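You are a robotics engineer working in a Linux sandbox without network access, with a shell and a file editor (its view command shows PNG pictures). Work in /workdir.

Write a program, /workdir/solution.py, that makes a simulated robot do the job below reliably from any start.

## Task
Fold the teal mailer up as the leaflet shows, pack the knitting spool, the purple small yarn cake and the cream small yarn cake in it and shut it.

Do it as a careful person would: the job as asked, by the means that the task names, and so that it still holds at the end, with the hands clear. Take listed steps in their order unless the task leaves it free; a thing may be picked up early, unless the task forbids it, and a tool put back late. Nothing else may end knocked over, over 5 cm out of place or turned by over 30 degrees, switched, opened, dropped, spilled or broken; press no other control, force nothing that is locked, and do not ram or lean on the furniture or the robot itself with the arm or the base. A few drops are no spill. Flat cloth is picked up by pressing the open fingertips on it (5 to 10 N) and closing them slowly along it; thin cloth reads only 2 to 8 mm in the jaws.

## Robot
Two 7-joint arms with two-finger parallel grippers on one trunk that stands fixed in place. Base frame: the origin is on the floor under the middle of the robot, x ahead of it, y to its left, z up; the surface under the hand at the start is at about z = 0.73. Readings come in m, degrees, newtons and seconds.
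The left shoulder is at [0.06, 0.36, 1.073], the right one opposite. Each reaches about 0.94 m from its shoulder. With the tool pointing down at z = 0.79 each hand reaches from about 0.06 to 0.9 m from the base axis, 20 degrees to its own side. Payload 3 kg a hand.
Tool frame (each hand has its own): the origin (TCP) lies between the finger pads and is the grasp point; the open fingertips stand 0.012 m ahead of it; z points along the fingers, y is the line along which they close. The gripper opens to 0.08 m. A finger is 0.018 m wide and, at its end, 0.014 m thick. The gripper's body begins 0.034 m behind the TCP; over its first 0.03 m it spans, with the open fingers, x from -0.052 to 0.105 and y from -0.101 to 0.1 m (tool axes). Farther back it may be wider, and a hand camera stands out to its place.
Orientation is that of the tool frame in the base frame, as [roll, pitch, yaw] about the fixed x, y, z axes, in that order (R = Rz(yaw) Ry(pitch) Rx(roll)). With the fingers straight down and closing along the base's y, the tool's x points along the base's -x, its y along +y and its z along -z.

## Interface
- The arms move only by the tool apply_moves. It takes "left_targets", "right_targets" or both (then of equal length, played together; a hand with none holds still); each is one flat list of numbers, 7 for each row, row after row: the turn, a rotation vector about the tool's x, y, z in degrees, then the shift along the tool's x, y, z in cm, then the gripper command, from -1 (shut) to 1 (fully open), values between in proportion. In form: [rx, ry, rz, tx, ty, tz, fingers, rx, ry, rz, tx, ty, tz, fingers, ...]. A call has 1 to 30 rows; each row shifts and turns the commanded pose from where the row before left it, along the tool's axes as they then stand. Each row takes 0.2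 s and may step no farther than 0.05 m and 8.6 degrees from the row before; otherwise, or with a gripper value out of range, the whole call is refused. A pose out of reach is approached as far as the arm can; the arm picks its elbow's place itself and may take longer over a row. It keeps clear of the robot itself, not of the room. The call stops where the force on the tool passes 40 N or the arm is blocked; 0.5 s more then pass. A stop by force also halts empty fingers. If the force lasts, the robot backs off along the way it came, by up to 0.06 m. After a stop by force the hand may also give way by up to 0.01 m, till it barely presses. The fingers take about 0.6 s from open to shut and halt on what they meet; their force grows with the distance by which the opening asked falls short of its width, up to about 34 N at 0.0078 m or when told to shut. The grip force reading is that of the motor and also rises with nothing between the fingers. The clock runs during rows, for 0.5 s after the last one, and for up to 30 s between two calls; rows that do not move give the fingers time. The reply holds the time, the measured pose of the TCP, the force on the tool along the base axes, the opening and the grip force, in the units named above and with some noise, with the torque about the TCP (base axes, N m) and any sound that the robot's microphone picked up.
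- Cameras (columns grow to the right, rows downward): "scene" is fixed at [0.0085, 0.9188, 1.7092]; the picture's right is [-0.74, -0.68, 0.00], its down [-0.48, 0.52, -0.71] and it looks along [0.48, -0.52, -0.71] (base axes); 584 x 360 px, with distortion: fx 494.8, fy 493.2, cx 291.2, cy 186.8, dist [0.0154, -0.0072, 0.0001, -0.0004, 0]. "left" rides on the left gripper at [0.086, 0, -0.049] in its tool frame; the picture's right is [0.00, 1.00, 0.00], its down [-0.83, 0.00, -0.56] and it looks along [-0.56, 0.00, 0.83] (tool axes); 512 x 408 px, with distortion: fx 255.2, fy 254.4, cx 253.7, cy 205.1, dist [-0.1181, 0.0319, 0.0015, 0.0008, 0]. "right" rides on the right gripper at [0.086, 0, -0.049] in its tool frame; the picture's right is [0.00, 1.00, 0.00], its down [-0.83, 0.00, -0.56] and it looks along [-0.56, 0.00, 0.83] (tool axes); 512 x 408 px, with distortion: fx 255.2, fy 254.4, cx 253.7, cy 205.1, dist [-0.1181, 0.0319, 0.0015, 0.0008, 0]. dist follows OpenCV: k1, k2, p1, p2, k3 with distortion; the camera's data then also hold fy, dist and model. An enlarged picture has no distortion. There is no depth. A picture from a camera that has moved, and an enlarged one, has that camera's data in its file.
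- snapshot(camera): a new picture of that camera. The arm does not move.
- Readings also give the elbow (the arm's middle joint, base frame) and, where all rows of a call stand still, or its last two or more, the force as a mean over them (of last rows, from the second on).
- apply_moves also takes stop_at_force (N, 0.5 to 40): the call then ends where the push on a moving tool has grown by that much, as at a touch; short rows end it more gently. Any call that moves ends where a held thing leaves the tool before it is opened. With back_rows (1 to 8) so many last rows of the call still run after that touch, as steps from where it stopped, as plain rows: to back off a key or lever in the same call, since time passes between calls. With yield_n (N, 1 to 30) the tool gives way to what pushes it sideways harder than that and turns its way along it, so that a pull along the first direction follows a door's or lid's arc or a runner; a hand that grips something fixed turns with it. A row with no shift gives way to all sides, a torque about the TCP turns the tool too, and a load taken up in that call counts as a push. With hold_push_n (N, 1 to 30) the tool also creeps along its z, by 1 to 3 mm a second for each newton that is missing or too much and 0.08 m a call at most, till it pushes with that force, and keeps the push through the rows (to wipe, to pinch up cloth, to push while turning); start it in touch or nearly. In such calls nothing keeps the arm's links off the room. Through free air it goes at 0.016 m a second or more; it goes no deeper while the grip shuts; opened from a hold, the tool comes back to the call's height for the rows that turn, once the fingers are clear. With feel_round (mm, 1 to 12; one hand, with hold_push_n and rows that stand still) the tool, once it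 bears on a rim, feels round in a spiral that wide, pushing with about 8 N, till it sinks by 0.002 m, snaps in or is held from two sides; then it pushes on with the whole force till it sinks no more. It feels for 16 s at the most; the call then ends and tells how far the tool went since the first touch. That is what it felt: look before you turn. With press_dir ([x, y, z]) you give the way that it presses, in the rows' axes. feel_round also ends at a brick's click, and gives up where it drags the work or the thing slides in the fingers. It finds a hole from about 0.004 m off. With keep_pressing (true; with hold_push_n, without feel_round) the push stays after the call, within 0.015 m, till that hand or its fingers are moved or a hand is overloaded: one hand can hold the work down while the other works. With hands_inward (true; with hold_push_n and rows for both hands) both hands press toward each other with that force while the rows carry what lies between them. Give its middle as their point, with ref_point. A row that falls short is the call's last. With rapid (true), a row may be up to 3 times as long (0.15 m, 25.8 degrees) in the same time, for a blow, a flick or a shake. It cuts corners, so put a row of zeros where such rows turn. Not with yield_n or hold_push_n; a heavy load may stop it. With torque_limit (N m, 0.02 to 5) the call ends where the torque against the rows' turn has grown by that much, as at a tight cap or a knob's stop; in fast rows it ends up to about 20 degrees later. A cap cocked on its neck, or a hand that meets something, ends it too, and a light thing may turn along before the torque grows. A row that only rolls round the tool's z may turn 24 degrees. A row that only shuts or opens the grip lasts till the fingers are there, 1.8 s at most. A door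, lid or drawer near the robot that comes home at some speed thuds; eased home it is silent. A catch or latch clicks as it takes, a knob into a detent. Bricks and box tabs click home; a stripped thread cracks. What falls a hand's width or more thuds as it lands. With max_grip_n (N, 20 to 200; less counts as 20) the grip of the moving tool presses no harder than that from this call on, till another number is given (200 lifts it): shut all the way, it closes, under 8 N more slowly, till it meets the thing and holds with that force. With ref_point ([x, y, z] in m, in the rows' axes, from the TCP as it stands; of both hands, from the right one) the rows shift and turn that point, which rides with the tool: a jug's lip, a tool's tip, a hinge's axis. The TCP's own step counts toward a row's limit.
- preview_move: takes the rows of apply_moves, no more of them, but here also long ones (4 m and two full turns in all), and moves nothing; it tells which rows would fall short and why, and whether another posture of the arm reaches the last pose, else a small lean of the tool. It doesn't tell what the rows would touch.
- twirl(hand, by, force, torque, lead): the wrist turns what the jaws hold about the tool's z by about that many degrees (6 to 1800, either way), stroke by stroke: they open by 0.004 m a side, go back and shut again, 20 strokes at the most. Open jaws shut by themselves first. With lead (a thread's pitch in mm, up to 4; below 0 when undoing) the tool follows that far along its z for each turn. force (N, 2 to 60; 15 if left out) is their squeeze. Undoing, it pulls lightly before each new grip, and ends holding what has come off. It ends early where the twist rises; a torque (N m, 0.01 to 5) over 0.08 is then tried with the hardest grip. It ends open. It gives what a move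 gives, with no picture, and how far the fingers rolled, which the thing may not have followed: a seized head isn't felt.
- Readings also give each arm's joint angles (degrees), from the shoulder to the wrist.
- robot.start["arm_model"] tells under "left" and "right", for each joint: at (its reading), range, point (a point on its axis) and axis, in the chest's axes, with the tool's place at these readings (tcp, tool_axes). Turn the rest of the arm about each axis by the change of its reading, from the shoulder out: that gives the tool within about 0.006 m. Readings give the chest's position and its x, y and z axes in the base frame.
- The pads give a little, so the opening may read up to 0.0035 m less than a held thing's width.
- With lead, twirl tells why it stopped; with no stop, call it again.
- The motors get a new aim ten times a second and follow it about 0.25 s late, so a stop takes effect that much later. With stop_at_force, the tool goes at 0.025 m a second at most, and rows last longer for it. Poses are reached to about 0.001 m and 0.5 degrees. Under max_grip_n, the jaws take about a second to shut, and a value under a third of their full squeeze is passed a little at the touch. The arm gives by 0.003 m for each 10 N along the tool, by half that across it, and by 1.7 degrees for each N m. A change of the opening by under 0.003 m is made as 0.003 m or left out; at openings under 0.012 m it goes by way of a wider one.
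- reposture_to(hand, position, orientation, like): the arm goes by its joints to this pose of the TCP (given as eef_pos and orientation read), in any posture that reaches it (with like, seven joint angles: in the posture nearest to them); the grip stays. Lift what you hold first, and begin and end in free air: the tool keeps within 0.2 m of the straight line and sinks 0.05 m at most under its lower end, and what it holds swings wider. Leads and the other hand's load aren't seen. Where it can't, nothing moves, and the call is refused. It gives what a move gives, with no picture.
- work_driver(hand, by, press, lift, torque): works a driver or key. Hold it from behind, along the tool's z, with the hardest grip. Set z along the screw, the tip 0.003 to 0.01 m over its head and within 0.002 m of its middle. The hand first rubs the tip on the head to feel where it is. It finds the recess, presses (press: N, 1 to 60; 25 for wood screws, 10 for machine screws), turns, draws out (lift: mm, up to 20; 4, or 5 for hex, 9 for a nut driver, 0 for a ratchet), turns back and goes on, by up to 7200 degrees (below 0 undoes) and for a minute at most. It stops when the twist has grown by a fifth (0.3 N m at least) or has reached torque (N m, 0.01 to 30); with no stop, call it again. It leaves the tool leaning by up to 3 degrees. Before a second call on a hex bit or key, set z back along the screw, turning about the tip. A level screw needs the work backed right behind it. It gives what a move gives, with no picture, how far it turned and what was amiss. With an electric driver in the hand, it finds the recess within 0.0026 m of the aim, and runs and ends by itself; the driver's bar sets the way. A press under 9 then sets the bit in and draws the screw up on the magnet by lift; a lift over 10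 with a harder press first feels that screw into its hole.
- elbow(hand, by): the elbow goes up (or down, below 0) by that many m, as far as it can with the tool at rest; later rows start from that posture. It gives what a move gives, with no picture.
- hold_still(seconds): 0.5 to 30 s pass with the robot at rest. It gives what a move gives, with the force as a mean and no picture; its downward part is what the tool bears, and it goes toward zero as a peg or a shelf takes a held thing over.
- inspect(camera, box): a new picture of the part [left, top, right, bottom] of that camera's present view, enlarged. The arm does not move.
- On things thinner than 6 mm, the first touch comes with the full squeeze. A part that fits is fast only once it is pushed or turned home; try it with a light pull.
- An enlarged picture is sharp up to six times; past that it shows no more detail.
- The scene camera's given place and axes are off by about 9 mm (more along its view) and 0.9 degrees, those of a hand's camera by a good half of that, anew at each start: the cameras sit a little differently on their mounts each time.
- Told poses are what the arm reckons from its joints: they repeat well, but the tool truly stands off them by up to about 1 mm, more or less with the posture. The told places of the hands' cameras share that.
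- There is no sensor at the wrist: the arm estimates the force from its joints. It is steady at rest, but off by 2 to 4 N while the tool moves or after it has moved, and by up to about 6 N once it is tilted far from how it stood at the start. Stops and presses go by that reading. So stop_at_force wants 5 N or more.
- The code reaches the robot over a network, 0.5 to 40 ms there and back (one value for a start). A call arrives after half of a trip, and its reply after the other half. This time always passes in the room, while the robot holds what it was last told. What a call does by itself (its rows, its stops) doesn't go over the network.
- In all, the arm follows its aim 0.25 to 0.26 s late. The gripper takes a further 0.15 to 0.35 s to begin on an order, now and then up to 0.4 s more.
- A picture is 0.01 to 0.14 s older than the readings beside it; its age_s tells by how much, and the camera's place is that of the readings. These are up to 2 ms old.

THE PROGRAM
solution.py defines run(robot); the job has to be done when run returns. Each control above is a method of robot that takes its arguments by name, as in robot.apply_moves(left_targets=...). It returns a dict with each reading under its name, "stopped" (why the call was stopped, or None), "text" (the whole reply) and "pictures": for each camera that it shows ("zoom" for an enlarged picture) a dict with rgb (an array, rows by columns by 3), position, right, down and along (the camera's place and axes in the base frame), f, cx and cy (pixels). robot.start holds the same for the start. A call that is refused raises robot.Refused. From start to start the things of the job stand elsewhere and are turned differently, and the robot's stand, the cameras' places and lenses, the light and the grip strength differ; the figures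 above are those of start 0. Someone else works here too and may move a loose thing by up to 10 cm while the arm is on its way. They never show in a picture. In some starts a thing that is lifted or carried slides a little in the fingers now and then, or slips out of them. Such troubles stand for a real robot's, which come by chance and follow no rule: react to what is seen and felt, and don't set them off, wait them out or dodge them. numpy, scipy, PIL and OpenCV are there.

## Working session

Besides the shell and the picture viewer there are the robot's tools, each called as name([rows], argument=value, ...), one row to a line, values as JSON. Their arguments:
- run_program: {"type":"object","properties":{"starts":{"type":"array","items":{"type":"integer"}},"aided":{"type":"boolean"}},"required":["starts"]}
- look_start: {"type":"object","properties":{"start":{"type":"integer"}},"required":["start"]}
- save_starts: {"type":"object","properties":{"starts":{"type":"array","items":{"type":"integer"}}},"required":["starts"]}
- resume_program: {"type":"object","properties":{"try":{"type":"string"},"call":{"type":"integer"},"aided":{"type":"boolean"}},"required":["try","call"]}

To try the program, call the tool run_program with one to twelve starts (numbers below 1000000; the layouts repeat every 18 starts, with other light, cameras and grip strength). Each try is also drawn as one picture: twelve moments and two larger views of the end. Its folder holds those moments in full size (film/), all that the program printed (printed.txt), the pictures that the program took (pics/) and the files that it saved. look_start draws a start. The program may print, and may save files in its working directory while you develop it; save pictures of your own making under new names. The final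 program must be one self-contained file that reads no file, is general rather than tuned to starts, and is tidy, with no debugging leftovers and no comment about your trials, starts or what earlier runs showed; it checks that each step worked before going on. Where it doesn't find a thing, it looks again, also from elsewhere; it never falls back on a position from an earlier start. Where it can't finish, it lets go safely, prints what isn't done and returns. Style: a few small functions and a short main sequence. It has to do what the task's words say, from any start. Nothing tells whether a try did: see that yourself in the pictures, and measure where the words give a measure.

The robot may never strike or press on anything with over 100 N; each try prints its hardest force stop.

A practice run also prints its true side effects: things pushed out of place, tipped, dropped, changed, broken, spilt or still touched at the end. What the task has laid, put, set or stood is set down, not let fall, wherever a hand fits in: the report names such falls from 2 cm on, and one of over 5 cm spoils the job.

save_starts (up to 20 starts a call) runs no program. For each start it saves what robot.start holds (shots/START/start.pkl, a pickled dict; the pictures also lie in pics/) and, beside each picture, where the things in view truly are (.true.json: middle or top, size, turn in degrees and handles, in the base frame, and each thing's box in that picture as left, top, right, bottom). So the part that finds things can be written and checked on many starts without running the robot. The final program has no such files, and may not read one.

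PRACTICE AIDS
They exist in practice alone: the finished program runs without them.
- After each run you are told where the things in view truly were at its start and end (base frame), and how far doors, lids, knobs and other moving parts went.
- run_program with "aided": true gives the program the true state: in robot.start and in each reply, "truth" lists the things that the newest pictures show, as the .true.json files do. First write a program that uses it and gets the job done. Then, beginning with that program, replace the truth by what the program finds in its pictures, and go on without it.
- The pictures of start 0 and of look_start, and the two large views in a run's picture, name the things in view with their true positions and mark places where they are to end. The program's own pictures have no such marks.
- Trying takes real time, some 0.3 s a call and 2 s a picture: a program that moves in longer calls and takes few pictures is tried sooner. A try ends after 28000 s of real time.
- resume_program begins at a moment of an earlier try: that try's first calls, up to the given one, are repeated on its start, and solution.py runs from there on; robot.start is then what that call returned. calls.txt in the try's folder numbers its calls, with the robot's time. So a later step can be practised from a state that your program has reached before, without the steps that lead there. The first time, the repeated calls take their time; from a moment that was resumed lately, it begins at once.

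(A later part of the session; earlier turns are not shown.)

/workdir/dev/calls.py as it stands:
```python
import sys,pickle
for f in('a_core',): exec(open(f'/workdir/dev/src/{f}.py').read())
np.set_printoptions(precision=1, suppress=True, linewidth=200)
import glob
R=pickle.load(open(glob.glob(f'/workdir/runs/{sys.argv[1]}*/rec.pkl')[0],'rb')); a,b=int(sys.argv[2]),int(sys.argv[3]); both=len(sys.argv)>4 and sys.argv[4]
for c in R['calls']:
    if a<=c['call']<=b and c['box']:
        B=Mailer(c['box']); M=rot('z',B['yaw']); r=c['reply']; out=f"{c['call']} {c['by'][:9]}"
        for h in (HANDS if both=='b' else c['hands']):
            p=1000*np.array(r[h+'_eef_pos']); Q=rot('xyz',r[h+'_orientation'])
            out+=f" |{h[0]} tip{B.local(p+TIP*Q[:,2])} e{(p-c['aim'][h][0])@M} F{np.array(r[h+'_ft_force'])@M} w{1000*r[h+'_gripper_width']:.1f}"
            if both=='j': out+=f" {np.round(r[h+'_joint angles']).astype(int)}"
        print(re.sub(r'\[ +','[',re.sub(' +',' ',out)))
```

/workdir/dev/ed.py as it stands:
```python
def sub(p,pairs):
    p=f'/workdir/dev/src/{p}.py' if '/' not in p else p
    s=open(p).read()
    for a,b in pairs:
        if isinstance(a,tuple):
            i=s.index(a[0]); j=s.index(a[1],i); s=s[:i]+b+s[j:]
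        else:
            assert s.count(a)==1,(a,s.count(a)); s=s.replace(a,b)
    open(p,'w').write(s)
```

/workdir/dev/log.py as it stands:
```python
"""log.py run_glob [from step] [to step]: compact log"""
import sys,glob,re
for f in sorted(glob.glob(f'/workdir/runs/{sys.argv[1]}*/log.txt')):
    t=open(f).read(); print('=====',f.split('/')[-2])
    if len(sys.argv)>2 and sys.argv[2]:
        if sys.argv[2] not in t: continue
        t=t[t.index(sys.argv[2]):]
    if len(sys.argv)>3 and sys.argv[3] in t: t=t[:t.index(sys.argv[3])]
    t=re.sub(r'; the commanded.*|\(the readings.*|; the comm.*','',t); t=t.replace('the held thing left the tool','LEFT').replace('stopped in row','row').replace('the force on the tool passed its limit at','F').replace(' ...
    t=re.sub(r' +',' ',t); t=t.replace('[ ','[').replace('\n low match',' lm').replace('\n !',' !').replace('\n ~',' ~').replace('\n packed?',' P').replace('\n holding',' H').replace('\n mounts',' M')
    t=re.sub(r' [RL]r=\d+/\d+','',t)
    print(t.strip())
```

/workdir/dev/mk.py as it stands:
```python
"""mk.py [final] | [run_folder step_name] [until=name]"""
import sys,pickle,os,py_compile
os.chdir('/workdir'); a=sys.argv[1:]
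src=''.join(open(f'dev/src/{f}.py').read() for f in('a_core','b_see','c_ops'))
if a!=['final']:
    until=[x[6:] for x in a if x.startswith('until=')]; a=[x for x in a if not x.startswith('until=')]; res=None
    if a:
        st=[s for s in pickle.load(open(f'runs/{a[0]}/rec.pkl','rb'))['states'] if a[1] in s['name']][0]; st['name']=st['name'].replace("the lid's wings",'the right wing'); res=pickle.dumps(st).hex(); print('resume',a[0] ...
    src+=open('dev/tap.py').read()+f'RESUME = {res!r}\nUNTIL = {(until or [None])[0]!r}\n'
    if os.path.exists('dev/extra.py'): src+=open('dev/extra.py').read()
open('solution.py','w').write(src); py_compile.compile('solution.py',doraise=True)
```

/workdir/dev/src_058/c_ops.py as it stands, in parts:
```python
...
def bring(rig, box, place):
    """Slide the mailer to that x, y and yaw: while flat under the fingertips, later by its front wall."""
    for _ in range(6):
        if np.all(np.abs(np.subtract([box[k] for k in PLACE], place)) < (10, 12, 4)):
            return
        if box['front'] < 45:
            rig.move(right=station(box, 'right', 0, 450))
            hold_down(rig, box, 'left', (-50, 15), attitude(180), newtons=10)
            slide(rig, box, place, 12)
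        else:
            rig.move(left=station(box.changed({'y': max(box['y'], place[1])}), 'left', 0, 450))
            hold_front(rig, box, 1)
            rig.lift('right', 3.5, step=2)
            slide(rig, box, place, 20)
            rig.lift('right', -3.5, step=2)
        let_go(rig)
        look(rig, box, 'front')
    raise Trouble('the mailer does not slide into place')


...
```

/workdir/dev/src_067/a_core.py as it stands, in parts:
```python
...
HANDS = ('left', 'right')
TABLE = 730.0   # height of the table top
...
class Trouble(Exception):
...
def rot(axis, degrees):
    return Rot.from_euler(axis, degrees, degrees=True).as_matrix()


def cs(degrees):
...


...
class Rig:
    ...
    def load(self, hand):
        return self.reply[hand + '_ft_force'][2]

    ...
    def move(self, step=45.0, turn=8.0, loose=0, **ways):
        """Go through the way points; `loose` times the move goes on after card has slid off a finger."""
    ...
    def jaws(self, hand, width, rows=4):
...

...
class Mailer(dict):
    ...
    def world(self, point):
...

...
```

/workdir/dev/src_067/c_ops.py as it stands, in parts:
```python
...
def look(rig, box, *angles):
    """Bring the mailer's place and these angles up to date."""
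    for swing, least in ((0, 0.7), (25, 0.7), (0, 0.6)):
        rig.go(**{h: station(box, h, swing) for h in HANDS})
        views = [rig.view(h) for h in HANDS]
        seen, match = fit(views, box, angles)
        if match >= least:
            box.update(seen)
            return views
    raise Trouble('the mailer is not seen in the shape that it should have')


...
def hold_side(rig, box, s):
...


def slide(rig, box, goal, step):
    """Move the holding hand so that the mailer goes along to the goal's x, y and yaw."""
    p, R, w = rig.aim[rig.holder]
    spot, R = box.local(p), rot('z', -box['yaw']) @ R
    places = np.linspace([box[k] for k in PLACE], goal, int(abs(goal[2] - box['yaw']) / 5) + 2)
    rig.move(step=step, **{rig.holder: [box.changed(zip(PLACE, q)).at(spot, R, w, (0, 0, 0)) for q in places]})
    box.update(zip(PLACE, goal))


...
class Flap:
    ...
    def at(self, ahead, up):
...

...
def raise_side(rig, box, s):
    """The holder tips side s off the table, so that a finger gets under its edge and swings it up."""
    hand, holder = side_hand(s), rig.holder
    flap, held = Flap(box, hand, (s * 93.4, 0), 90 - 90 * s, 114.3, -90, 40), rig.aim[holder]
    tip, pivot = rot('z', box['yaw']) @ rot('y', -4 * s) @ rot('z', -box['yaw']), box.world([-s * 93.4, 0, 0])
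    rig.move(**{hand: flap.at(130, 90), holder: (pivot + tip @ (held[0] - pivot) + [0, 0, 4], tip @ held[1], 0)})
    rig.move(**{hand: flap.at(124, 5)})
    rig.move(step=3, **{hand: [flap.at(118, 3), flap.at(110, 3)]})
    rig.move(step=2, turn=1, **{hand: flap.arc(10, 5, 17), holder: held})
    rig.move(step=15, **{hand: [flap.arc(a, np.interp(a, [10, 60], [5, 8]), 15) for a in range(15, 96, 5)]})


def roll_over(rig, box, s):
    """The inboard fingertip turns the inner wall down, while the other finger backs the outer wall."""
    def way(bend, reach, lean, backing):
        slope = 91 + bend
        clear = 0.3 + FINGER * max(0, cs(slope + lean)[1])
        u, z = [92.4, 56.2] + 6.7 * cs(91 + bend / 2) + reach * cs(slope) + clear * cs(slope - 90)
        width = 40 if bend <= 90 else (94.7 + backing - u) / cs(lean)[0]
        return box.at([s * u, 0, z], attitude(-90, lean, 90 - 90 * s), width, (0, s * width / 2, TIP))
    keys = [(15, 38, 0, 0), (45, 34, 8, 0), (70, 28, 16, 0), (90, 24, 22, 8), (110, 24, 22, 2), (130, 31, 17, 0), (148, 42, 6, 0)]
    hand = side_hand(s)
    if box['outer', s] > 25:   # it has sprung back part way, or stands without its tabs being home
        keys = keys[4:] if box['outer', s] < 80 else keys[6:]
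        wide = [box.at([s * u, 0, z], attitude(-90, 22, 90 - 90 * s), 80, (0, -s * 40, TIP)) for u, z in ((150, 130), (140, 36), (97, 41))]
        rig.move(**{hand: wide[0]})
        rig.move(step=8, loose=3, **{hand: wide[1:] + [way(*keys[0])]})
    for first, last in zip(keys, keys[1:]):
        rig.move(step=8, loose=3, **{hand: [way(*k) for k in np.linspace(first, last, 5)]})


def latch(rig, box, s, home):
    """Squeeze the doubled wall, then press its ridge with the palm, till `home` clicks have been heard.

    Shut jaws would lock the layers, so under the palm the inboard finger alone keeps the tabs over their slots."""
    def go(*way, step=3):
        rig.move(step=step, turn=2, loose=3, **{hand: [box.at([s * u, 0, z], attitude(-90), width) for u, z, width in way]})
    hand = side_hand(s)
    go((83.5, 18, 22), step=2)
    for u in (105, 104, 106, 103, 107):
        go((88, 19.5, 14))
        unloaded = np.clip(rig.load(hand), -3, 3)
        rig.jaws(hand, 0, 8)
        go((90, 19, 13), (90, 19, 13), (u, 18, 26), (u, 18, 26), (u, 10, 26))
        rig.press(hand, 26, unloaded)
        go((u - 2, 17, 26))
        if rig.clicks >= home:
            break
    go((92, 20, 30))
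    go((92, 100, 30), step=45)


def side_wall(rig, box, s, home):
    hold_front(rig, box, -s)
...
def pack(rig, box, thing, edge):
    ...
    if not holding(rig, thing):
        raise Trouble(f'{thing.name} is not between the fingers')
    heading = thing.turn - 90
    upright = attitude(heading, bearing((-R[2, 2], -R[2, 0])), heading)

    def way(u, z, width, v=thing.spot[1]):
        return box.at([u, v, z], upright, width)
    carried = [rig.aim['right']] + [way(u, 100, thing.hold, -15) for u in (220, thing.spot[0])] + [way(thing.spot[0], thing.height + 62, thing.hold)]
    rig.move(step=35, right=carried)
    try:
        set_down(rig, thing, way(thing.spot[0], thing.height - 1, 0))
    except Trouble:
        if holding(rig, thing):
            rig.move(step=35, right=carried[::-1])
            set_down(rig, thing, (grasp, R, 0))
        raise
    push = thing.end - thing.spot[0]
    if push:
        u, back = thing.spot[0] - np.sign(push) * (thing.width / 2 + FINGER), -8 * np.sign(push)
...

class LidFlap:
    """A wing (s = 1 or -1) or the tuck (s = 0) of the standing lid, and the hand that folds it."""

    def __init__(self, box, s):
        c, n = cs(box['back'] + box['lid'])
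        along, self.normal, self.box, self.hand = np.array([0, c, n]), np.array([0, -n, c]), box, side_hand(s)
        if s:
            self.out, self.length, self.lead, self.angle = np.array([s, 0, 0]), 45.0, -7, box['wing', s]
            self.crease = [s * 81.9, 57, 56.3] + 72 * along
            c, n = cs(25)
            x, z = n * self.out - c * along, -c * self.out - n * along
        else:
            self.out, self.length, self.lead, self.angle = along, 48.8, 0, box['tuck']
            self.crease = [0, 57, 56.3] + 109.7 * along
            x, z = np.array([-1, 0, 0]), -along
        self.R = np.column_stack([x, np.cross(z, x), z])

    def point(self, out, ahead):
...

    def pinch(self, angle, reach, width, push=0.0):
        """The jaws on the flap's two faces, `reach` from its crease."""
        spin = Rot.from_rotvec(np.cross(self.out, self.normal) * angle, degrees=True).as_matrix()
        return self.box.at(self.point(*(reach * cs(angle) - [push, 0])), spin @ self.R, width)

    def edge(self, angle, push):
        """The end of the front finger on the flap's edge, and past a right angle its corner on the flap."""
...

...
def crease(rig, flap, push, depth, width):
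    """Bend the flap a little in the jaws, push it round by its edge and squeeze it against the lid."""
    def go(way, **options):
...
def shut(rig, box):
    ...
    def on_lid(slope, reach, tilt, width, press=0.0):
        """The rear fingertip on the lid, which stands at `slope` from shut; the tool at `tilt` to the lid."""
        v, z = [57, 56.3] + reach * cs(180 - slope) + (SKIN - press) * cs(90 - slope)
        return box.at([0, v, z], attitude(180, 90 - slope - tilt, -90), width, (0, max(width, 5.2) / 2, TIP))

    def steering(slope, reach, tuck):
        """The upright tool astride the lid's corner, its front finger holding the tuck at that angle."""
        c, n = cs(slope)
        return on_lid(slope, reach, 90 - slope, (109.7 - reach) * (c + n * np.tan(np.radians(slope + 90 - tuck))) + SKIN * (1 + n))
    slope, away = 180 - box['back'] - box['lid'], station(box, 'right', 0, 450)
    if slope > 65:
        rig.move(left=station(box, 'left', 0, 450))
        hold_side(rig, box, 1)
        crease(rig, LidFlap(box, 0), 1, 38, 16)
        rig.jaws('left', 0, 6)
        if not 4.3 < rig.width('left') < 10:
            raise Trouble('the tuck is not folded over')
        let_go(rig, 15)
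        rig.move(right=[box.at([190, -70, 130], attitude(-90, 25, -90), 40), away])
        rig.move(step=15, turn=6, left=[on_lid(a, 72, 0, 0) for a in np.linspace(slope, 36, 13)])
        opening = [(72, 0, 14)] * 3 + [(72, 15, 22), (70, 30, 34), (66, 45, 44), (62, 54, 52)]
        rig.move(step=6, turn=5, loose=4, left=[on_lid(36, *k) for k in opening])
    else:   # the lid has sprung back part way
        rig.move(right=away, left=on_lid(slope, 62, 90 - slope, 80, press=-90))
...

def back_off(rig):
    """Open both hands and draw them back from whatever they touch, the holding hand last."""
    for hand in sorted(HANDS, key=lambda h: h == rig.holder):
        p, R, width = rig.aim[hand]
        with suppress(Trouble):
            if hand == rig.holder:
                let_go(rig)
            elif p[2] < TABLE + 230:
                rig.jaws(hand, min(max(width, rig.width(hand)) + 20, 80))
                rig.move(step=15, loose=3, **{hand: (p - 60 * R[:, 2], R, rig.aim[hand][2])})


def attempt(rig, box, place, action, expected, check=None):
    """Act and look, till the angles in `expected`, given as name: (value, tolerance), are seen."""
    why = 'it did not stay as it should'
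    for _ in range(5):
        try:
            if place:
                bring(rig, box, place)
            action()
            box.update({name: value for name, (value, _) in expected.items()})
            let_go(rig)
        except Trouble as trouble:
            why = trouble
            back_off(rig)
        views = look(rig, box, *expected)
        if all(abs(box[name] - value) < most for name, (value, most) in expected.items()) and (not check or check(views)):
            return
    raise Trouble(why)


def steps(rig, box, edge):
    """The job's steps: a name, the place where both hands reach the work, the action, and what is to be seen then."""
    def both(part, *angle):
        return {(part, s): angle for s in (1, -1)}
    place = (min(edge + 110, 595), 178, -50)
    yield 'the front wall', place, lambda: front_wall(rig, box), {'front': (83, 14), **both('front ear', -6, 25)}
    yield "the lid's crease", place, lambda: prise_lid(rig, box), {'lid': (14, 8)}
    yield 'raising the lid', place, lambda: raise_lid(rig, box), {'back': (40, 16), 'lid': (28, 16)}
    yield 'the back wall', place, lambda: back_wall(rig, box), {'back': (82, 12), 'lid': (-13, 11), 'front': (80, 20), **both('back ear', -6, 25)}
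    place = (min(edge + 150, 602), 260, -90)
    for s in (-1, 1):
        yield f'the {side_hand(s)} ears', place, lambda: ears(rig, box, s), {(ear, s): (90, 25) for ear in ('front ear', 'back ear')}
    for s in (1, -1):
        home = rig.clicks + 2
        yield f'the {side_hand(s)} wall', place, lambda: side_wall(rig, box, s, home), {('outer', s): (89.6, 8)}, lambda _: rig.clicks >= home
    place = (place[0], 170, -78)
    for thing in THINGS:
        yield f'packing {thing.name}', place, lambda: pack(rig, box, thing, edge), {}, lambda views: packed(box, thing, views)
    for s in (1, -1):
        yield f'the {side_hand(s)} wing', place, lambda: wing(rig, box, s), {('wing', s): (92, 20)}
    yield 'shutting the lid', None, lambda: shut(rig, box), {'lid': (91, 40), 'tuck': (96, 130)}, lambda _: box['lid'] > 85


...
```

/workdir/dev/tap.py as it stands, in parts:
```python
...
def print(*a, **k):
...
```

View /workdir/v/over.png

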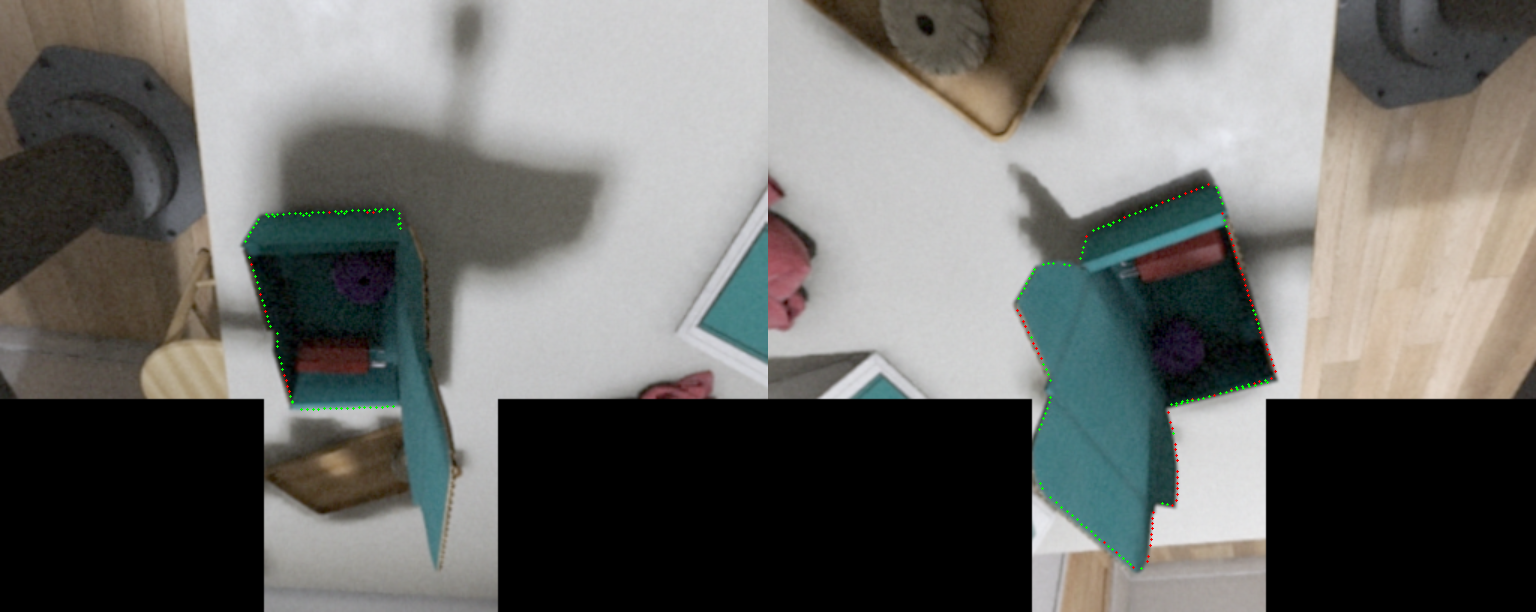

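```bash
cd /workdir && grep -h "  !" runs/06*/log.txt runs/058*/log.txt runs/057*/log.txt runs/056*/log.txt | grep -v "left the tool" | cut -c1-160; python dev/calls.py 061_start24 56 64 j; python dev/calls.py 061_start33 43 50 j; sed -n 1,200p runs/061_start33/calls.txt | sed -n 48,53p | cut -c1-400; python - <<'E'
import pickle
st=pickle.load(open('/workdir/shots/0/start.pkl','rb'))
for j in st['arm_model']['left']['joints'] if 'joints' in st['arm_model']['left'] else st['arm_model']['left'].items(): print(str(j)[:200])
E
```

```text
    ! 310 stopped in row 1 (right hand): the force on the tool passed its limit at 46 N (the readings are from after the
    ! 48 stopped in row 16 (left hand): the force on the tool passed its limit at 40 N (the readings are from after the
    ! 63 stopped in row 3 (left hand): the force on the tool passed its limit at 40 N (the readings are from after the 
    ! 331 stopped in row 1 (right hand): the force on the tool passed its limit at 40 N (the readings are from after the
    ! 445 stopped in row 13 (right hand): the force on the tool changed by as much as was asked; the commanded pose now 
    ! 50 stopped in row 6 (left hand): the force on the tool passed its limit at 40 N (the readings are from after the 
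    ! 471 stopped in row 8 (right hand): the arm was blocked (forearm on the other arm); the commanded pose is now the m
    ! 473 stopped in row 3 (right hand): the arm was blocked; the commanded pose is now the measured one
    ! 474 stopped in row 2 (left hand): the arm was blocked (arm near the other arm); the commanded pose is now the meas
    ! 499 stopped in row 4 (left hand): the force on the tool passed its limit at 42 N (the readings are from after the 
    ! 516 stopped in row 3 (left hand): the force on the tool passed its limit at 42 N (the readings are from after the 
    ! 528 stopped in row 2 (left hand): the force on the tool passed its limit at 43 N (the readings are from after the 
    ! 550 stopped in row 3 (left hand): the force on the tool passed its limit at 42 N (the readings are from after the 
    ! 330 stopped in row 7 (right hand): the force on the tool changed by as much as was asked; the commanded pose now l
    ! 409 stopped in row 7 (left hand): the force on the tool passed its limit at 72 N (the readings are from after the 
    ! 264 stopped in row 2 (left hand): the force on the tool passed its limit at 42 N (the readings are from after the 
    ! 301 stopped in row 2 (left hand): the force on the tool passed its limit at 41 N (the readings are from after the 
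    ! 374 stopped in row 2 (left hand): the force on the tool passed its limit at 43 N (the readings are from after the 
    ! 556 stopped in row 13 (right hand): the force on the tool changed by as much as was asked; the commanded pose now 
    ! 241 stopped in row 2 (left hand): the force on the tool passed its limit at 40 N (the readings are from after the 
    ! 259 stopped in row 6 (left hand): the force on the tool passed its limit at 40 N (the readings are from after the 
57 bring |r tip[160.8 -110.9 278.1] e[-0.3 0.5 -0.4] F[1.2 -0.7 -0.3] w80.0 [10 -6 28 135 14 43 -52]
58 hold_down |l tip[-30. 19.2 16.4] e[0. -0.8 0.4] F[1.4 1.1 0.7] w80.0 [64 30 -33 142 54 20 -76]
59 hold_down |l tip[-29.5 19.8 8. ] e[0.5 -0.1 0. ] F[0.7 0.7 0.7] w80.0 [62 32 -31 141 56 19 -77]
60 hold_down |l tip[-30.1 19.8 2.3] e[-0.1 -0.2 3.3] F[-1. -1. 10.2] w80.0 [61 32 -30 141 57 18 -78]
61 press |l tip[-30.1 19.8 2.3] e[-0.1 -0.2 3.9] F[-1.7 -1.2 12.8] w80.0 [61 32 -30 141 57 18 -78]
62 hold_down |l tip[-30.1 19.8 2.3] e[-0.1 -0.2 3.9] F[-1.6 -1.6 13. ] w80.0 [61 32 -30 141 57 18 -78]
63 slide |l tip[-28.7 38.3 2.7] e[0. 0. 0.] F[-2.1 1.1 0.2] w80.0 [60 34 -32 139 56 20 -73]
64 let_go |l tip[-28.8 38.3 6. ] e[-0.1 0.1 -0.2] F[-1.7 0.9 -1.9] w80.0 [61 33 -32 139 56 21 -72]
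43 hold_down |l tip[-29.9 28.9 13.5] e[0.1 0.1 0.4] F[0.1 -1. 0. ] w80.1 [32 39 -23 118 46 68 11]
44 hold_down |l tip[-29.8 28.9 7.8] e[0.2 0.1 3.7] F[-3.1 -4.7 11.7] w80.1 [32 40 -23 118 47 67 11]
45 press |l tip[-29.8 29. 7.8] e[0.3 0.2 4.2] F[-3.3 -5. 13.1] w80.1 [32 40 -23 118 47 67 11]
46 press |l tip[-29.7 29. 7.7] e[0.3 0.2 6.1] F[-4.6 -6.3 18.9] w80.1 [31 40 -23 117 47 68 11]
47 hold_down |l tip[-29.3 27.9 8. ] e[0.7 4.7 6.4] F[-1. 4.2 16.3] w80.1 [32 40 -23 118 47 67 11]
48 prise |r tip[38.1 -173.3 7.5] e[0.2 -0.3 0.2] F[-1.3 -0.3 0.6] w80.1 [28 33 19 131 -31 20 -53]
49 prise |r tip[37.9 -168. -0.1] e[-0. -0.1 0.9] F[1. -2.1 3.3] w79.9 [29 35 18 130 -32 19 -52]
50 prise |r tip[38.6 -165. 0. ] e[0. 0. 0.] F[-3. -0.4 -0.7] w80.1 [29 35 18 129 -32 20 -53]
48 53.1 s apply_moves
49 54.4 s apply_moves
50 56.2 s apply_moves
51 57.5 s apply_moves
52 58.8 s apply_moves
53 59.7 s apply_moves
('at', [6.56, 4.49, 4.31, 115.08, -0.39, 60.43, 11.11])
('range', [[-164.0, 164.0], [-99.0, 99.0], [-164.0, 164.0], [6.0, 174.0], [-164.0, 164.0], [-33.0, 179.0], [-209.0, 119.0]])
('point', [[0.06, 0.36, 0.0], [0.06, 0.36, 0.0], [0.0846, 0.3572, 0.315], [0.1654, 0.3416, 0.3086], [0.5332, 0.2704, 0.1909], [0.5332, 0.2704, 0.1909], [0.6196, 0.2535, 0.0839]])
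('axis', [[0.0, 0.0, -1.0], [0.1143, 0.9934, 0.0], [-0.0778, 0.0089, -0.9969], [0.1883, 0.9821, -0.0059], [-0.8538, 0.1667, 0.4933], [0.1916, 0.9815, 0.0], [-0.0002, 0.0, 1.0]])
('slides', [False, False, False, False, False, False, False])
('tcp', [0.6197, 0.2535, -0.0161])
('tool_axes', [[-1.0, -0.0012, -0.0002], [-0.0012, 1.0, 0.0], [0.0002, 0.0, -1.0]])grep: runs/057*/log.txt: No such file or directory
grep: runs/056*/log.txt: No such file or directory
```

```bash
cd /workdir && cat runs/061_start33/printed.txt | head -30; ls runs/061_start33; python dev/log.py 061_start33 "" "the lid's crease"; python dev/log.py 061_start24 "" "the lid's crease"
```

```text
NOT DONE: shutting the lid (stopped in row 3 (left hand): the force on the tool passed its limit at 42 N (the readings are from after the stop); the commanded pose is now the measured one)
calls.txt
film
film.png
log.txt
pics
printed.txt
rec.pkl
solution.py
===== 061_start33
survey edge 381 c11 t11 q0.99 at 540,155,-63.5 err [-0.6 0.5] -0.1  M [4.2 -0.2 -9.5 -0.6 -0.1 -0.2] [4. -1.7 0.3 0.4 0.4 -0.8]
the front wall
 look c26 t26 q0.98 at 508,170,-59.4 err [-0.2 0.3] -0.1 front=0/0
 look c41 t42 q0.95 at 491,173,-53.2 err [-0.1 -0.1] -0.1 front=-0/0 ! 50 row 6 (left hand): F 40 N 
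 back off: row 6 (left hand): F 40 N 
 look c60 t67 q0.95 at 492,174,-52.8 err [-0.8 0.8] 0.4 front=0/0 Rfe=-2/0 Lfe=-2/nan
 look c83 t110 q0.94 at 492,173,-51.4 err [-0.5 0.4] 0.1 front=84/84 Rfe=-11/-8 Lfe=-9/-8
===== 061_start24
survey edge 381 c11 t11 q0.99 at 560,161,-106.3 err [-0.2 -0.6] -0.1  M [0.3 -0.5 -10.1 -0.3 0.3 0.6] [-0.6 -0. -8. 0. 0.5 -0.9]
the front wall
 look c26 t27 q1.00 at 505,169,-88.8 err [-0.1 0.2] 0.1 front=-1/0
 look c41 t48 q0.98 at 475,163,-68.7 err [-0.4 -0.3] 0.1 front=0/0 ! 48 row 16 (left hand): F 40 N 
 back off: row 16 (left hand): F 40 N (the reading
 look c56 t67 q0.94 at 467,167,-57.7 err [-0.5 0.4] 0.0 front=2/0 Rfe=-1/0 Lfe=-2/nan ! 63 row 3 (left hand): F 40 N 
 back off: row 3 (left hand): F 40 N 
 look c71 t81 q0.98 at 479,172,-54.7 err [-0. 0.2] 0.0 front=1/0 Rfe=-0/0 Lfe=-2/nan
 look c87 t96 q0.98 at 486,176,-53.1 err [-0.6 0.3] -0.0 front=1/0
 look c110 t139 q0.97 at 487,176,-52.2 err [-0.1 -0.1] 0.1 front=84/84 Rfe=-9/-7 Lfe=-6/-7
```

```bash
cd /workdir && python - <<'E'
exec(open('dev/ed.py').read())
sub('c_ops',[
("((0, 0.7), (25, 0.7), (0, 0.6))","((0, 0.66), (25, 0.62), (0, 0.55))"),
# tipping helper
("def slide(rig, box, goal, step):", '''def tipped(rig, box, s, angle):
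    """The holder's way point that tips side s up about the other side's bottom edge."""
    p, R, width = rig.aim[rig.holder]
    tip, pivot = rot('z', box['yaw']) @ rot('y', -angle * s) @ rot('z', -box['yaw']), box.world([-s * 93.4, 0, 0])
    return pivot + tip @ (p - pivot) + [0, 0, 4], tip @ R, width


def slide(rig, box, goal, step):'''),
("""    tip, pivot = rot('z', box['yaw']) @ rot('y', -4 * s) @ rot('z', -box['yaw']), box.world([-s * 93.4, 0, 0])
    rig.move(**{hand: flap.at(130, 90), holder: (pivot + tip @ (held[0] - pivot) + [0, 0, 4], tip @ held[1], 0)})
""","""    rig.move(**{hand: flap.at(130, 90), holder: tipped(rig, box, s, 4)})
"""),
("""        hold_side(rig, box, 1)
        crease(rig, LidFlap(box, 0), 1, 38, 16)
""","""        hold_side(rig, box, 1)
        rig.move(step=4, right=[tipped(rig, box, 1, 8)] * 5 + [rig.aim['right']])   # rolls the spool clear of the wing
        crease(rig, LidFlap(box, 0), 1, 38, 16)
"""),
# lean back
("""            self.out, self.length, self.lead, self.angle = np.array([s, 0, 0]), 45.0, -7, box['wing', s]
            self.crease = [s * 81.9, 57, 56.3] + 72 * along
""","""            self.out, self.length, self.lead, self.angle = np.array([s, 0, 0]), 45.0, -7, box['wing', s]
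            self.crease, self.give = HINGE + [s * 81.9, 0, 0] + 72 * along, 0
"""),
("            self.crease = [0, 57, 56.3] + 109.7 * along\n","            self.crease, self.give = HINGE + 109.7 * along, 0.75\n"),
("""        \"\"\"The jaws on the flap's two faces, `reach` from its crease.\"\"\"
        spin = Rot.from_rotvec(np.cross(self.out, self.normal) * angle, degrees=True).as_matrix()
        return self.box.at(self.point(*(reach * cs(angle) - [push, 0])), spin @ self.R, width)
""","""        \"\"\"The jaws on the flap's two faces, `reach` from its crease; the lid gives, so that the arms stay apart.\"\"\"
        spin = Rot.from_rotvec(np.cross(self.out, self.normal) * angle, degrees=True).as_matrix()
        back = rot('x', -self.give * max(angle - 22, 0))
        return self.box.at(HINGE + back @ (self.point(*(reach * cs(angle) - [push, 0])) - HINGE), back @ spin @ self.R, width)
"""),
("class LidFlap:","HINGE = np.array([0, 57, 56.3])   # the middle of the lid's crease\n\n\nclass LidFlap:"),
("v, z = [57, 56.3] + reach * cs(180 - slope)","v, z = HINGE[1:] + reach * cs(180 - slope)"),
("place = (min(edge + 150, 602), 260, -90)","place = (max(edge + 70, 585), 260, -90)"),
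(("def back_off(rig):","def attempt("),'''def back_off(rig):
    """Open both hands and draw them back from whatever they touch, the holding hand last."""
    hands, rig.holder = sorted(HANDS, key=lambda hand: hand == rig.holder), None
    for hand in hands:
        p, R, width = rig.aim[hand]
        if p[2] < TABLE + 230:
            with suppress(Trouble):
                rig.jaws(hand, min(max(width, rig.width(hand)) + 20, 80))
            with suppress(Trouble):
                rig.move(step=15, loose=3, **{hand: (p - 60 * R[:, 2], R, rig.aim[hand][2])})


'''),
("    for _ in range(5):\n        try:\n            if place:","    for _ in range(6):\n        try:\n            if place:"),
("""    rig.move(step=35, right=carried)
    try:
""","""    try:
        rig.move(step=35, right=carried)
"""),
("for u in (105, 104, 106, 103, 107):","for u in (105, 106, 104, 107, 103):"),
("""    go((92, 100, 30), step=45)
""","""    go((92, 100, 30), step=45)
    if rig.clicks < home:
        raise Trouble('the tabs have not clicked home')
"""),
("""    roll_over(rig, box, s)
    latch(rig, box, s, home)
    box.update({'front': 89.5, 'back': 89, ('front ear', s): 89.5, ('back ear', s): 89.5, ('ridge', s): 90, ('inner', s): 90})
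""","""    roll_over(rig, box, s)
    latch(rig, box, s, home)
    box.update({'front': 89.5, 'back': 89, ('front ear', s): 89.5, ('back ear', s): 89.5, ('ridge', s): 90, ('inner', s): 90})
"""),
])
E
grep -n "box\['outer', s\]" dev/src/c_ops.py; python dev/log.py 061_start24 "the right wall" "packing"; python dev/log.py 062 ; python dev/log.py 067
```

```text
287:    if box['outer', s] > 25:   # it has sprung back part way, or stands without its tabs being home
288:        keys = keys[4:] if box['outer', s] < 80 else keys[6:]
321:    if box['outer', s] < 25:
===== 061_start24
the right wall lm 0.68 lm 0.68 lm 0.66 lm 0.64 lm 0.65 lm 0.64
 look c324 t476 q0.64 at 536,259,-89.9 err [-0.6 1.3] 0.1 lid=-16/-6 Rbe=90/82 Ro=51/52 Ri=90/65 Lfe=91/84 Lbe=86/80 ~ 354 heard: click, click
 look c369 t540 q0.92 at 537,260,-89.7 err [-1.3 0. ] -0.3 Ro=86/90 Lfe=91/84 Lbe=86/80
the left wall ~ 396 heard: click, click
 look c409 t597 q0.91 at 537,261,-89.8 err [-0.5 -0.7] 0.2 Lo=90/90
===== 062_start24
the right wall
 rolled tip [79.5 -0.2 21.2] F [-0.4 -0.5 4.4] w30.4 clicks 0 front=89.7 back=80.1 lid=-6.2 Rfe=89.4 Rbe=89.1 Ro=88.3 Rr=66.7 Ri=85.3 z [0.535, 0.259, 0.731] 0
 22 tip [83.1 0.1 18.7] F [-1.7 -0.7 0.9] w22.3 clicks 0 front=89.7 back=80.5 lid=-6.2 Rfe=89.4 Ro=88.8 Rr=65.5 Ri=97.1 z [0.535, 0.259, 0.732] 0
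 14 tip [87.9 -0.3 18.3] F [0.2 -2. -0.4] w14.5 clicks 0 front=89.8 back=81.1 lid=-6.2 Rfe=89.5 Ro=89.5 Rr=65.1 Ri=107.3 z [0.535, 0.257, 0.732] 0
 squeezed tip [89.1 0.7 19. ] F [3.3 -1.7 0.9] w9.0 clicks 0 front=90.0 back=82.2 lid=-6.2 Rfe=89.7 Ro=90.2 Rr=65.5 Ri=114.3 z [0.535, 0.259, 0.732] 0
 down tip [88.7 0. 13.8] F [0.9 -3.2 10.1] w13.3 clicks 0 front=89.6 back=82.4 lid=-6.2 Rfe=89.5 Ro=89.9 Rr=67.5 Ri=109.1 z [0.535, 0.258, 0.731] 0
 pressed tip [88.3 0.1 13.5] F [2.4 -4.6 17.8] w13.0 clicks 0 front=89.6 back=82.6 lid=-6.2 Rfe=89.6 Ro=90.0 Rr=69.7 Ri=106.8 z [0.535, 0.258, 0.731] 0
 u92 tip [88.7 0.1 13.6] F [-0.8 -3.7 16.3] w13.3 clicks 0 front=89.6 back=82.7 lid=-6.2 Rfe=89.5 Ro=89.7 Rr=69.8 Ri=106.6 z [0.535, 0.258, 0.731] 0
 u94 tip [89. 0. 13.6] F [-6.9 0.6 14.7] w13.6 clicks 0 front=89.6 back=82.7 lid=-6.2 Rfe=89.5 Ro=89.6 Rr=69.8 Ri=106.6 z [0.535, 0.258, 0.731] 0
 u90 tip [88.7 0.1 13.6] F [3.4 -5.3 18. ] w13.3 clicks 0 front=89.5 back=82.7 lid=-6.2 Rfe=89.6 Ro=89.9 Rr=69.5 Ri=106.9 z [0.535, 0.258, 0.731] 0
 u87 tip [87.8 0.7 13.5] F [9.3 -5.2 18.1] w13.0 clicks 0 front=89.5 back=82.7 lid=-6.2 Rfe=90.5 Ro=90.6 Rr=69.3 Ri=107.2 z [0.535, 0.258, 0.731] 0
 u85 tip [86.8 1.4 13.4] F [9.1 -5.6 19.2] w13.3 clicks 0 front=89.4 back=82.7 lid=-6.2 Rfe=91.7 Ro=90.5 Rr=69.3 Ri=107.1 z [0.536, 0.259, 0.731] 0
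===== 067_start24
the right wall
 down tip [100.9 -0.7 13.8] F [-6.5 -0.7 5.5] w25.8 clicks 0 front=89.8 back=82.3 lid=-6.2 Rfe=89.6 Rbe=89.7 Ro=90.1 Rr=65.6 Ri=114.2 ~ 262 heard: click, click
 pressed tip [99.7 -0.2 12.2] F [-1. -8.9 22. ] w24.4 clicks 2 front=89.7 back=83.5 lid=-6.2 Rfe=89.5 Rbe=89.5 Ro=89.9 Rr=80.4 Ri=100.0
 look c276 t401 q0.90 at 534,258,-90.0 err [-1.2 0.5] -0.0 Ro=85/90 Lfe=91/84 Lbe=86/80
the left wall
 down tip [-98. 0.2 15.3] F [17.2 -0.8 18.1] w30.4 clicks 2 front=89.5 back=87.9 lid=-6.2 Lfe=89.4 Lbe=89.4 Lo=88.9 Lr=78.0 Li=91.1
 pressed tip [-97.5 1. 12.1] F [16.3 -3.1 27.1] w30.2 clicks 2 front=89.5 back=87.9 lid=-6.2 Lfe=89.4 Lbe=89.4 Lo=88.9 Lr=77.5 Li=92.0
 down tip [-100. -0.1 13.2] F [11.4 0.7 8.7] w24.9 clicks 2 front=89.7 back=87.4 lid=-6.0 Lfe=89.5 Lbe=89.5 Lo=89.9 Lr=69.4 Li=109.2
 pressed tip [-100. 0.2 13. ] F [12.2 -3.9 23.9] w24.6 clicks 2 front=89.7 back=87.4 lid=-6.0 Lfe=89.5 Lbe=89.5 Lo=89.9 Lr=69.5 Li=109.2 ~ 317 heard: click, click
 down tip [-102.1 0.4 12. ] F [9.3 1.1 8.7] w26.4 clicks 4 front=89.7 back=87.9 lid=-6.0 Lfe=89.5 Lbe=89.5 Lo=89.6 Lr=80.2 Li=100.2
 pressed tip [-102. 0.8 10.8] F [10.1 -5. 25.4] w26.1 clicks 4 front=89.6 back=88.8 lid=-6.0 Lfe=89.5 Lbe=89.5 Lo=89.5 Lr=89.6 Li=90.9
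 look c337 t475 q0.87 at 535,259,-90.2 err [-1. -1.1] -0.2 Lo=90/90
```

```bash
cd /workdir && python - <<'E'
exec(open('dev/ed.py').read())
sub('c_ops',[
("""    roll_over(rig, box, s)
    latch(rig, box, s, home)
""","""    roll_over(rig, box, s)
    box.update({('outer', s): 52, ('ridge', s): 45, ('inner', s): 62})   # how it springs back unless it latches
    latch(rig, box, s, home)
"""),
])
E
python dev/mk.py 061_start33 "left ears"
```

```text
resume 061_start33 call 150 the left ears
```

resume_program(try="061_start33", call=150, aided=true)

```text
start 33: the program ran to its end; ended at 829 s after 364 calls; force stops 1, the hardest at 40 N; side effects: none; picture: runs/068_start33/film.png
truly, at the start (base frame, m): teal mailer middle [0.54, 0.154, 0.731], turned -64.0 degrees; knitting spool middle [0.553, -0.284, 0.751], turned 5.0 degrees; teal mailer inside top [0.544, 0.156, 0.733], turned -64.0 degrees; small yarn cake middle [0.557, -0.201, 0.753], turned -175.0 degrees; small yarn cake middle [0.526, -0.119, 0.753], turned -135.0 degrees; wooden tray middle [0.545, -0.203, 0.737], turned 5.0 degrees; teal mailer front wall middle [0.465, 0.117, 0.731], turned to 0.0 degrees (shut 90.0, open 0.0); teal mailer left front ear middle [0.415, 0.22, 0.731], turned to -0.0 degrees (shut 90.0, open 0.0); teal mailer back wall middle [0.615, 0.192, 0.731], turned to -0.0 degrees (shut 90.0, open 0.0); teal mailer left outer wall middle [0.486, 0.263, 0.731], turned to -0.0 degrees (shut 90.0, open 0.0); teal mailer right front ear middle [0.517, 0.015, 0.731], turned to -0.0 degrees (shut 90.0, open 0.0); teal mailer right outer wall middle [0.594, 0.046, 0.731], turned to -0.0 degrees (shut 90.0, open 0.0); teal mailer left wall top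 middle [0.472, 0.29, 0.731], turned to 0.0 degrees (shut 90.0, open 0.0); teal mailer left back ear middle [0.563, 0.294, 0.731], turned to 0.0 degrees (shut 90.0, open 0.0); teal mailer right wall top middle [0.608, 0.018, 0.731], turned to 0.0 degrees (shut 90.0, open 0.0); teal mailer right back ear middle [0.665, 0.089, 0.731], turned to 0.0 degrees (shut 90.0, open 0.0)
truly, at the end (base frame, m): teal mailer middle [0.579, 0.173, 0.731], turned -76.0 degrees; knitting spool middle [0.598, 0.111, 0.75], turned 14.0 degrees; small yarn cake middle [0.562, 0.173, 0.752], turned -132.0 degrees; teal mailer right lid wing middle [0.597, 0.092, 0.799], turned to 88.8 degrees (shut 90.0, open 0.0); teal mailer left lid wing middle [0.557, 0.252, 0.799], turned to 88.0 degrees (shut 90.0, open 0.0); teal mailer right wall top middle [0.601, 0.085, 0.787], turned to 79.0 degrees (shut 90.0, open 0.0); teal mailer tuck flap middle [0.536, 0.162, 0.822], turned to 103.0 degrees (shut 90.0, open 0.0); teal mailer left wall top middle [0.558, 0.26, 0.787], turned to 88.8 degrees (shut 90.0, open 0.0); teal mailer lid middle [0.588, 0.175, 0.816], turned to 56.8 degrees (shut 90.0, open 0.0); teal mailer right inner wall middle [0.6, 0.089, 0.761], turned to 100.1 degrees (shut 90.0, open 0.0); teal mailer right outer wall middle [0.602, 0.082, 0.759], turned to 89.6 degrees (shut 90.0, open 0.0); teal mailer left outer wall middle [0.557, 0.263, 0.759], turned to 89.5 degrees (shut 90.0, open 0.0); teal mailer left front ear middle [0.527, 0.252, 0.758], turned to 89.5 degrees (shut 90.0, open 0.0); teal mailer front wall middle [0.524, 0.159, 0.759], turned to 89.4 degrees (shut 90.0, open 0.0); teal mailer back wall middle [0.634, 0.186, 0.759], turned to 91.1 degrees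 (shut 90.0, open 0.0); wooden tray middle [0.545, -0.203, 0.737], turned 5.0 degrees
truly, parts that move: teal mailer front wall turns from 90 (shut) to 0 (open) degrees: 0 at the start, 0 to 144.1 on the way, 89.4 at the end; teal mailer left front ear turns from 90 (shut) to 0 (open) degrees: -0 at the start, -21.7 to 150.2 on the way, 89.5 at the end; teal mailer back wall turns from 90 (shut) to 0 (open) degrees: -0 at the start, -0.1 to 143.9 on the way, 91.1 at the end; teal mailer left outer wall turns from 90 (shut) to 0 (open) degrees: -0 at the start, -0 to 90.5 on the way, 89.5 at the end; teal mailer right front ear turns from 90 (shut) to 0 (open) degrees: -0 at the start, -21.7 to 152.4 on the way, 89.5 at the end; teal mailer right outer wall turns from 90 (shut) to 0 (open) degrees: -0 at the start, -2.1 to 90.5 on the way, 89.6 at the end; teal mailer left wall top turns from 90 (shut) to 0 (open) degrees: 0 at the start, 0 to 98.2 on the way, 88.8 at the end; teal mailer left back ear turns from 90 (shut) to 0 (open) degrees: 0 at the start, -17.7 to 144.8 on the way, 89.5 at the end
NOT DONE: shutting the lid (it did not stay as it should)
```

```bash
cd /workdir && python dev/log.py 068 | cut -c1-330
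```

```text
===== 068_start33
the left ears
 look c167 t243 q0.82 at 585,259,-89.8 err [-0.2 -0.1] 0.2 front=86/nan lid=-13/-6
 look c188 t285 q0.89 at 586,257,-89.6 err [-0.5 0.6] -0.2 Lfe=90/84 Lbe=80/82
the right ears
 look c209 t324 q0.94 at 586,258,-89.5 err [-0.9 0.1] -0.1 Rfe=90/84 Rbe=87/80 Lfe=90/84
the right wall ~ 233 heard: click, click
 look c245 t377 q0.91 at 587,259,-89.5 err [-1.1 -0. ] -0.1 Ro=88/90 Lfe=90/84
the left wall ~ 264 heard: click, click
 look c281 t430 q0.90 at 588,258,-89.9 err [-0.4 1.1] -0.5 Lo=89/90
packing the knitting spool
 look c298 t452 q0.83 at 584,170,-78.3 err [-0.4 0.2] -0.4 front=93/nan Ri=90/97
 seek [556.7 -284.1] err [3.7 -0.1] 0 z 0.751 tilt 0 H 33.2 30.1
 look c320 t485 q0.81 at 584,169,-77.9 err [0.7 -1. ] -0.0 Ri=90/97 (56, -4, 20, 88, 0) P [56.1 -7. ] [48.4 -2.5]
packing the purple yarn cake
 seek [557 -202] err [0. -1.] None z 0.753 tilt 0 H 40.9 5.6
 look c342 t519 q0.81 at 584,169,-77.8 err [0.3 -0.9] 0.1 Ri=90/97 (56, -4, 20, 88, 0) (-44, 23, 22, 'c', 0) P [-45.1 22.4] [-47. 22.8]
packing the cream yarn cake
 seek [525 -117] err [-1. 2.] None z 0.753 tilt 0 H 41.1 5.7
 look c362 t547 q0.86 at 584,169,-77.9 err [0.4 -0.8] 0.0 Ri=90/97 (60, -4, 20, 88, 0) (-44, 23, 22, 'c', 0) (-5, -19, 22, 'c', 0) P [-5.9 -20. ] [-12.6 -17.5]
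the right wing
 look c386 t591 q0.74 at 584,170,-78.2 err [0.1 -1.1] -0.3 Ri=90/97 Rw=90/89 (59, -2, 20, 88, 0) (-45, 23, 22, 'c', 0) (-5, -18, 22, 'c', 0)
the left wing
 look c410 t632 q0.75 at 584,170,-78.5 err [-0.9 -1.7] -0.6 Ri=90/99 Lw=90/88 (58, -4, 20, 88, 0) (-45, 23, 22, 'c', 0) (-5, -19, 22, 'c', 0)
shutting the lid
 look c444 t700 q0.73 at 581,170,-78.6 err [0.2 -2.2] -0.1 lid=57/55 tuck=105/103 Ri=90/100 (-48, 22, 22, 'c', 0) (59, 1, 20, 88, 0) (-6, -19, 22, 'c', 0)
 look c458 t727 q0.71 at 578,170,-78.2 err [0.6 -2.1] -0.2 lid=59/56 tuck=103/103 Ri=90/100 (-7, -18, 22, 'c', 0) (61, 2, 20, 89, 0) (-50, 22, 22, 'c', 0)
 look c472 t753 q0.80 at 579,171,-77.7 err [0.9 -2.4] -0.3 lid=59/57 tuck=105/103 Ri=90/100 (-6, -18, 22, 'c', 0) (-49, 22, 22, 'c', 0) (63, 2, 20, 88, 0)
 look c486 t777 q0.77 at 579,171,-77.3 err [0.9 -2.3] -0.0 lid=60/57 tuck=104/103 Ri=90/100 (64, 3, 20, 90, 0) (-5, -17, 22, 'c', 0) (-50, 23, 22, 'c', 0)
 look c500 t802 q0.85 at 578,171,-77.1 err [0.3 -1.6] -0.4 lid=59/57 tuck=103/103 Ri=90/100 (64, 3, 20, 90, 0) (-51, 24, 22, 'c', 0) (-5, -16, 22, 'c', 0)
 look c514 t829 q0.79 at 578,171,-76.4 err [1.3 -1.5] -0.3 lid=60/57 tuck=103/103 Ri=90/100 (65, 4, 20, 90, 0) (-51, 24, 22, 'c', 0) (-4, -17, 22, 'c', 0)
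NOT DONE: shutting the lid (it did not stay as it should)
 back off: it did not stay as it should
```

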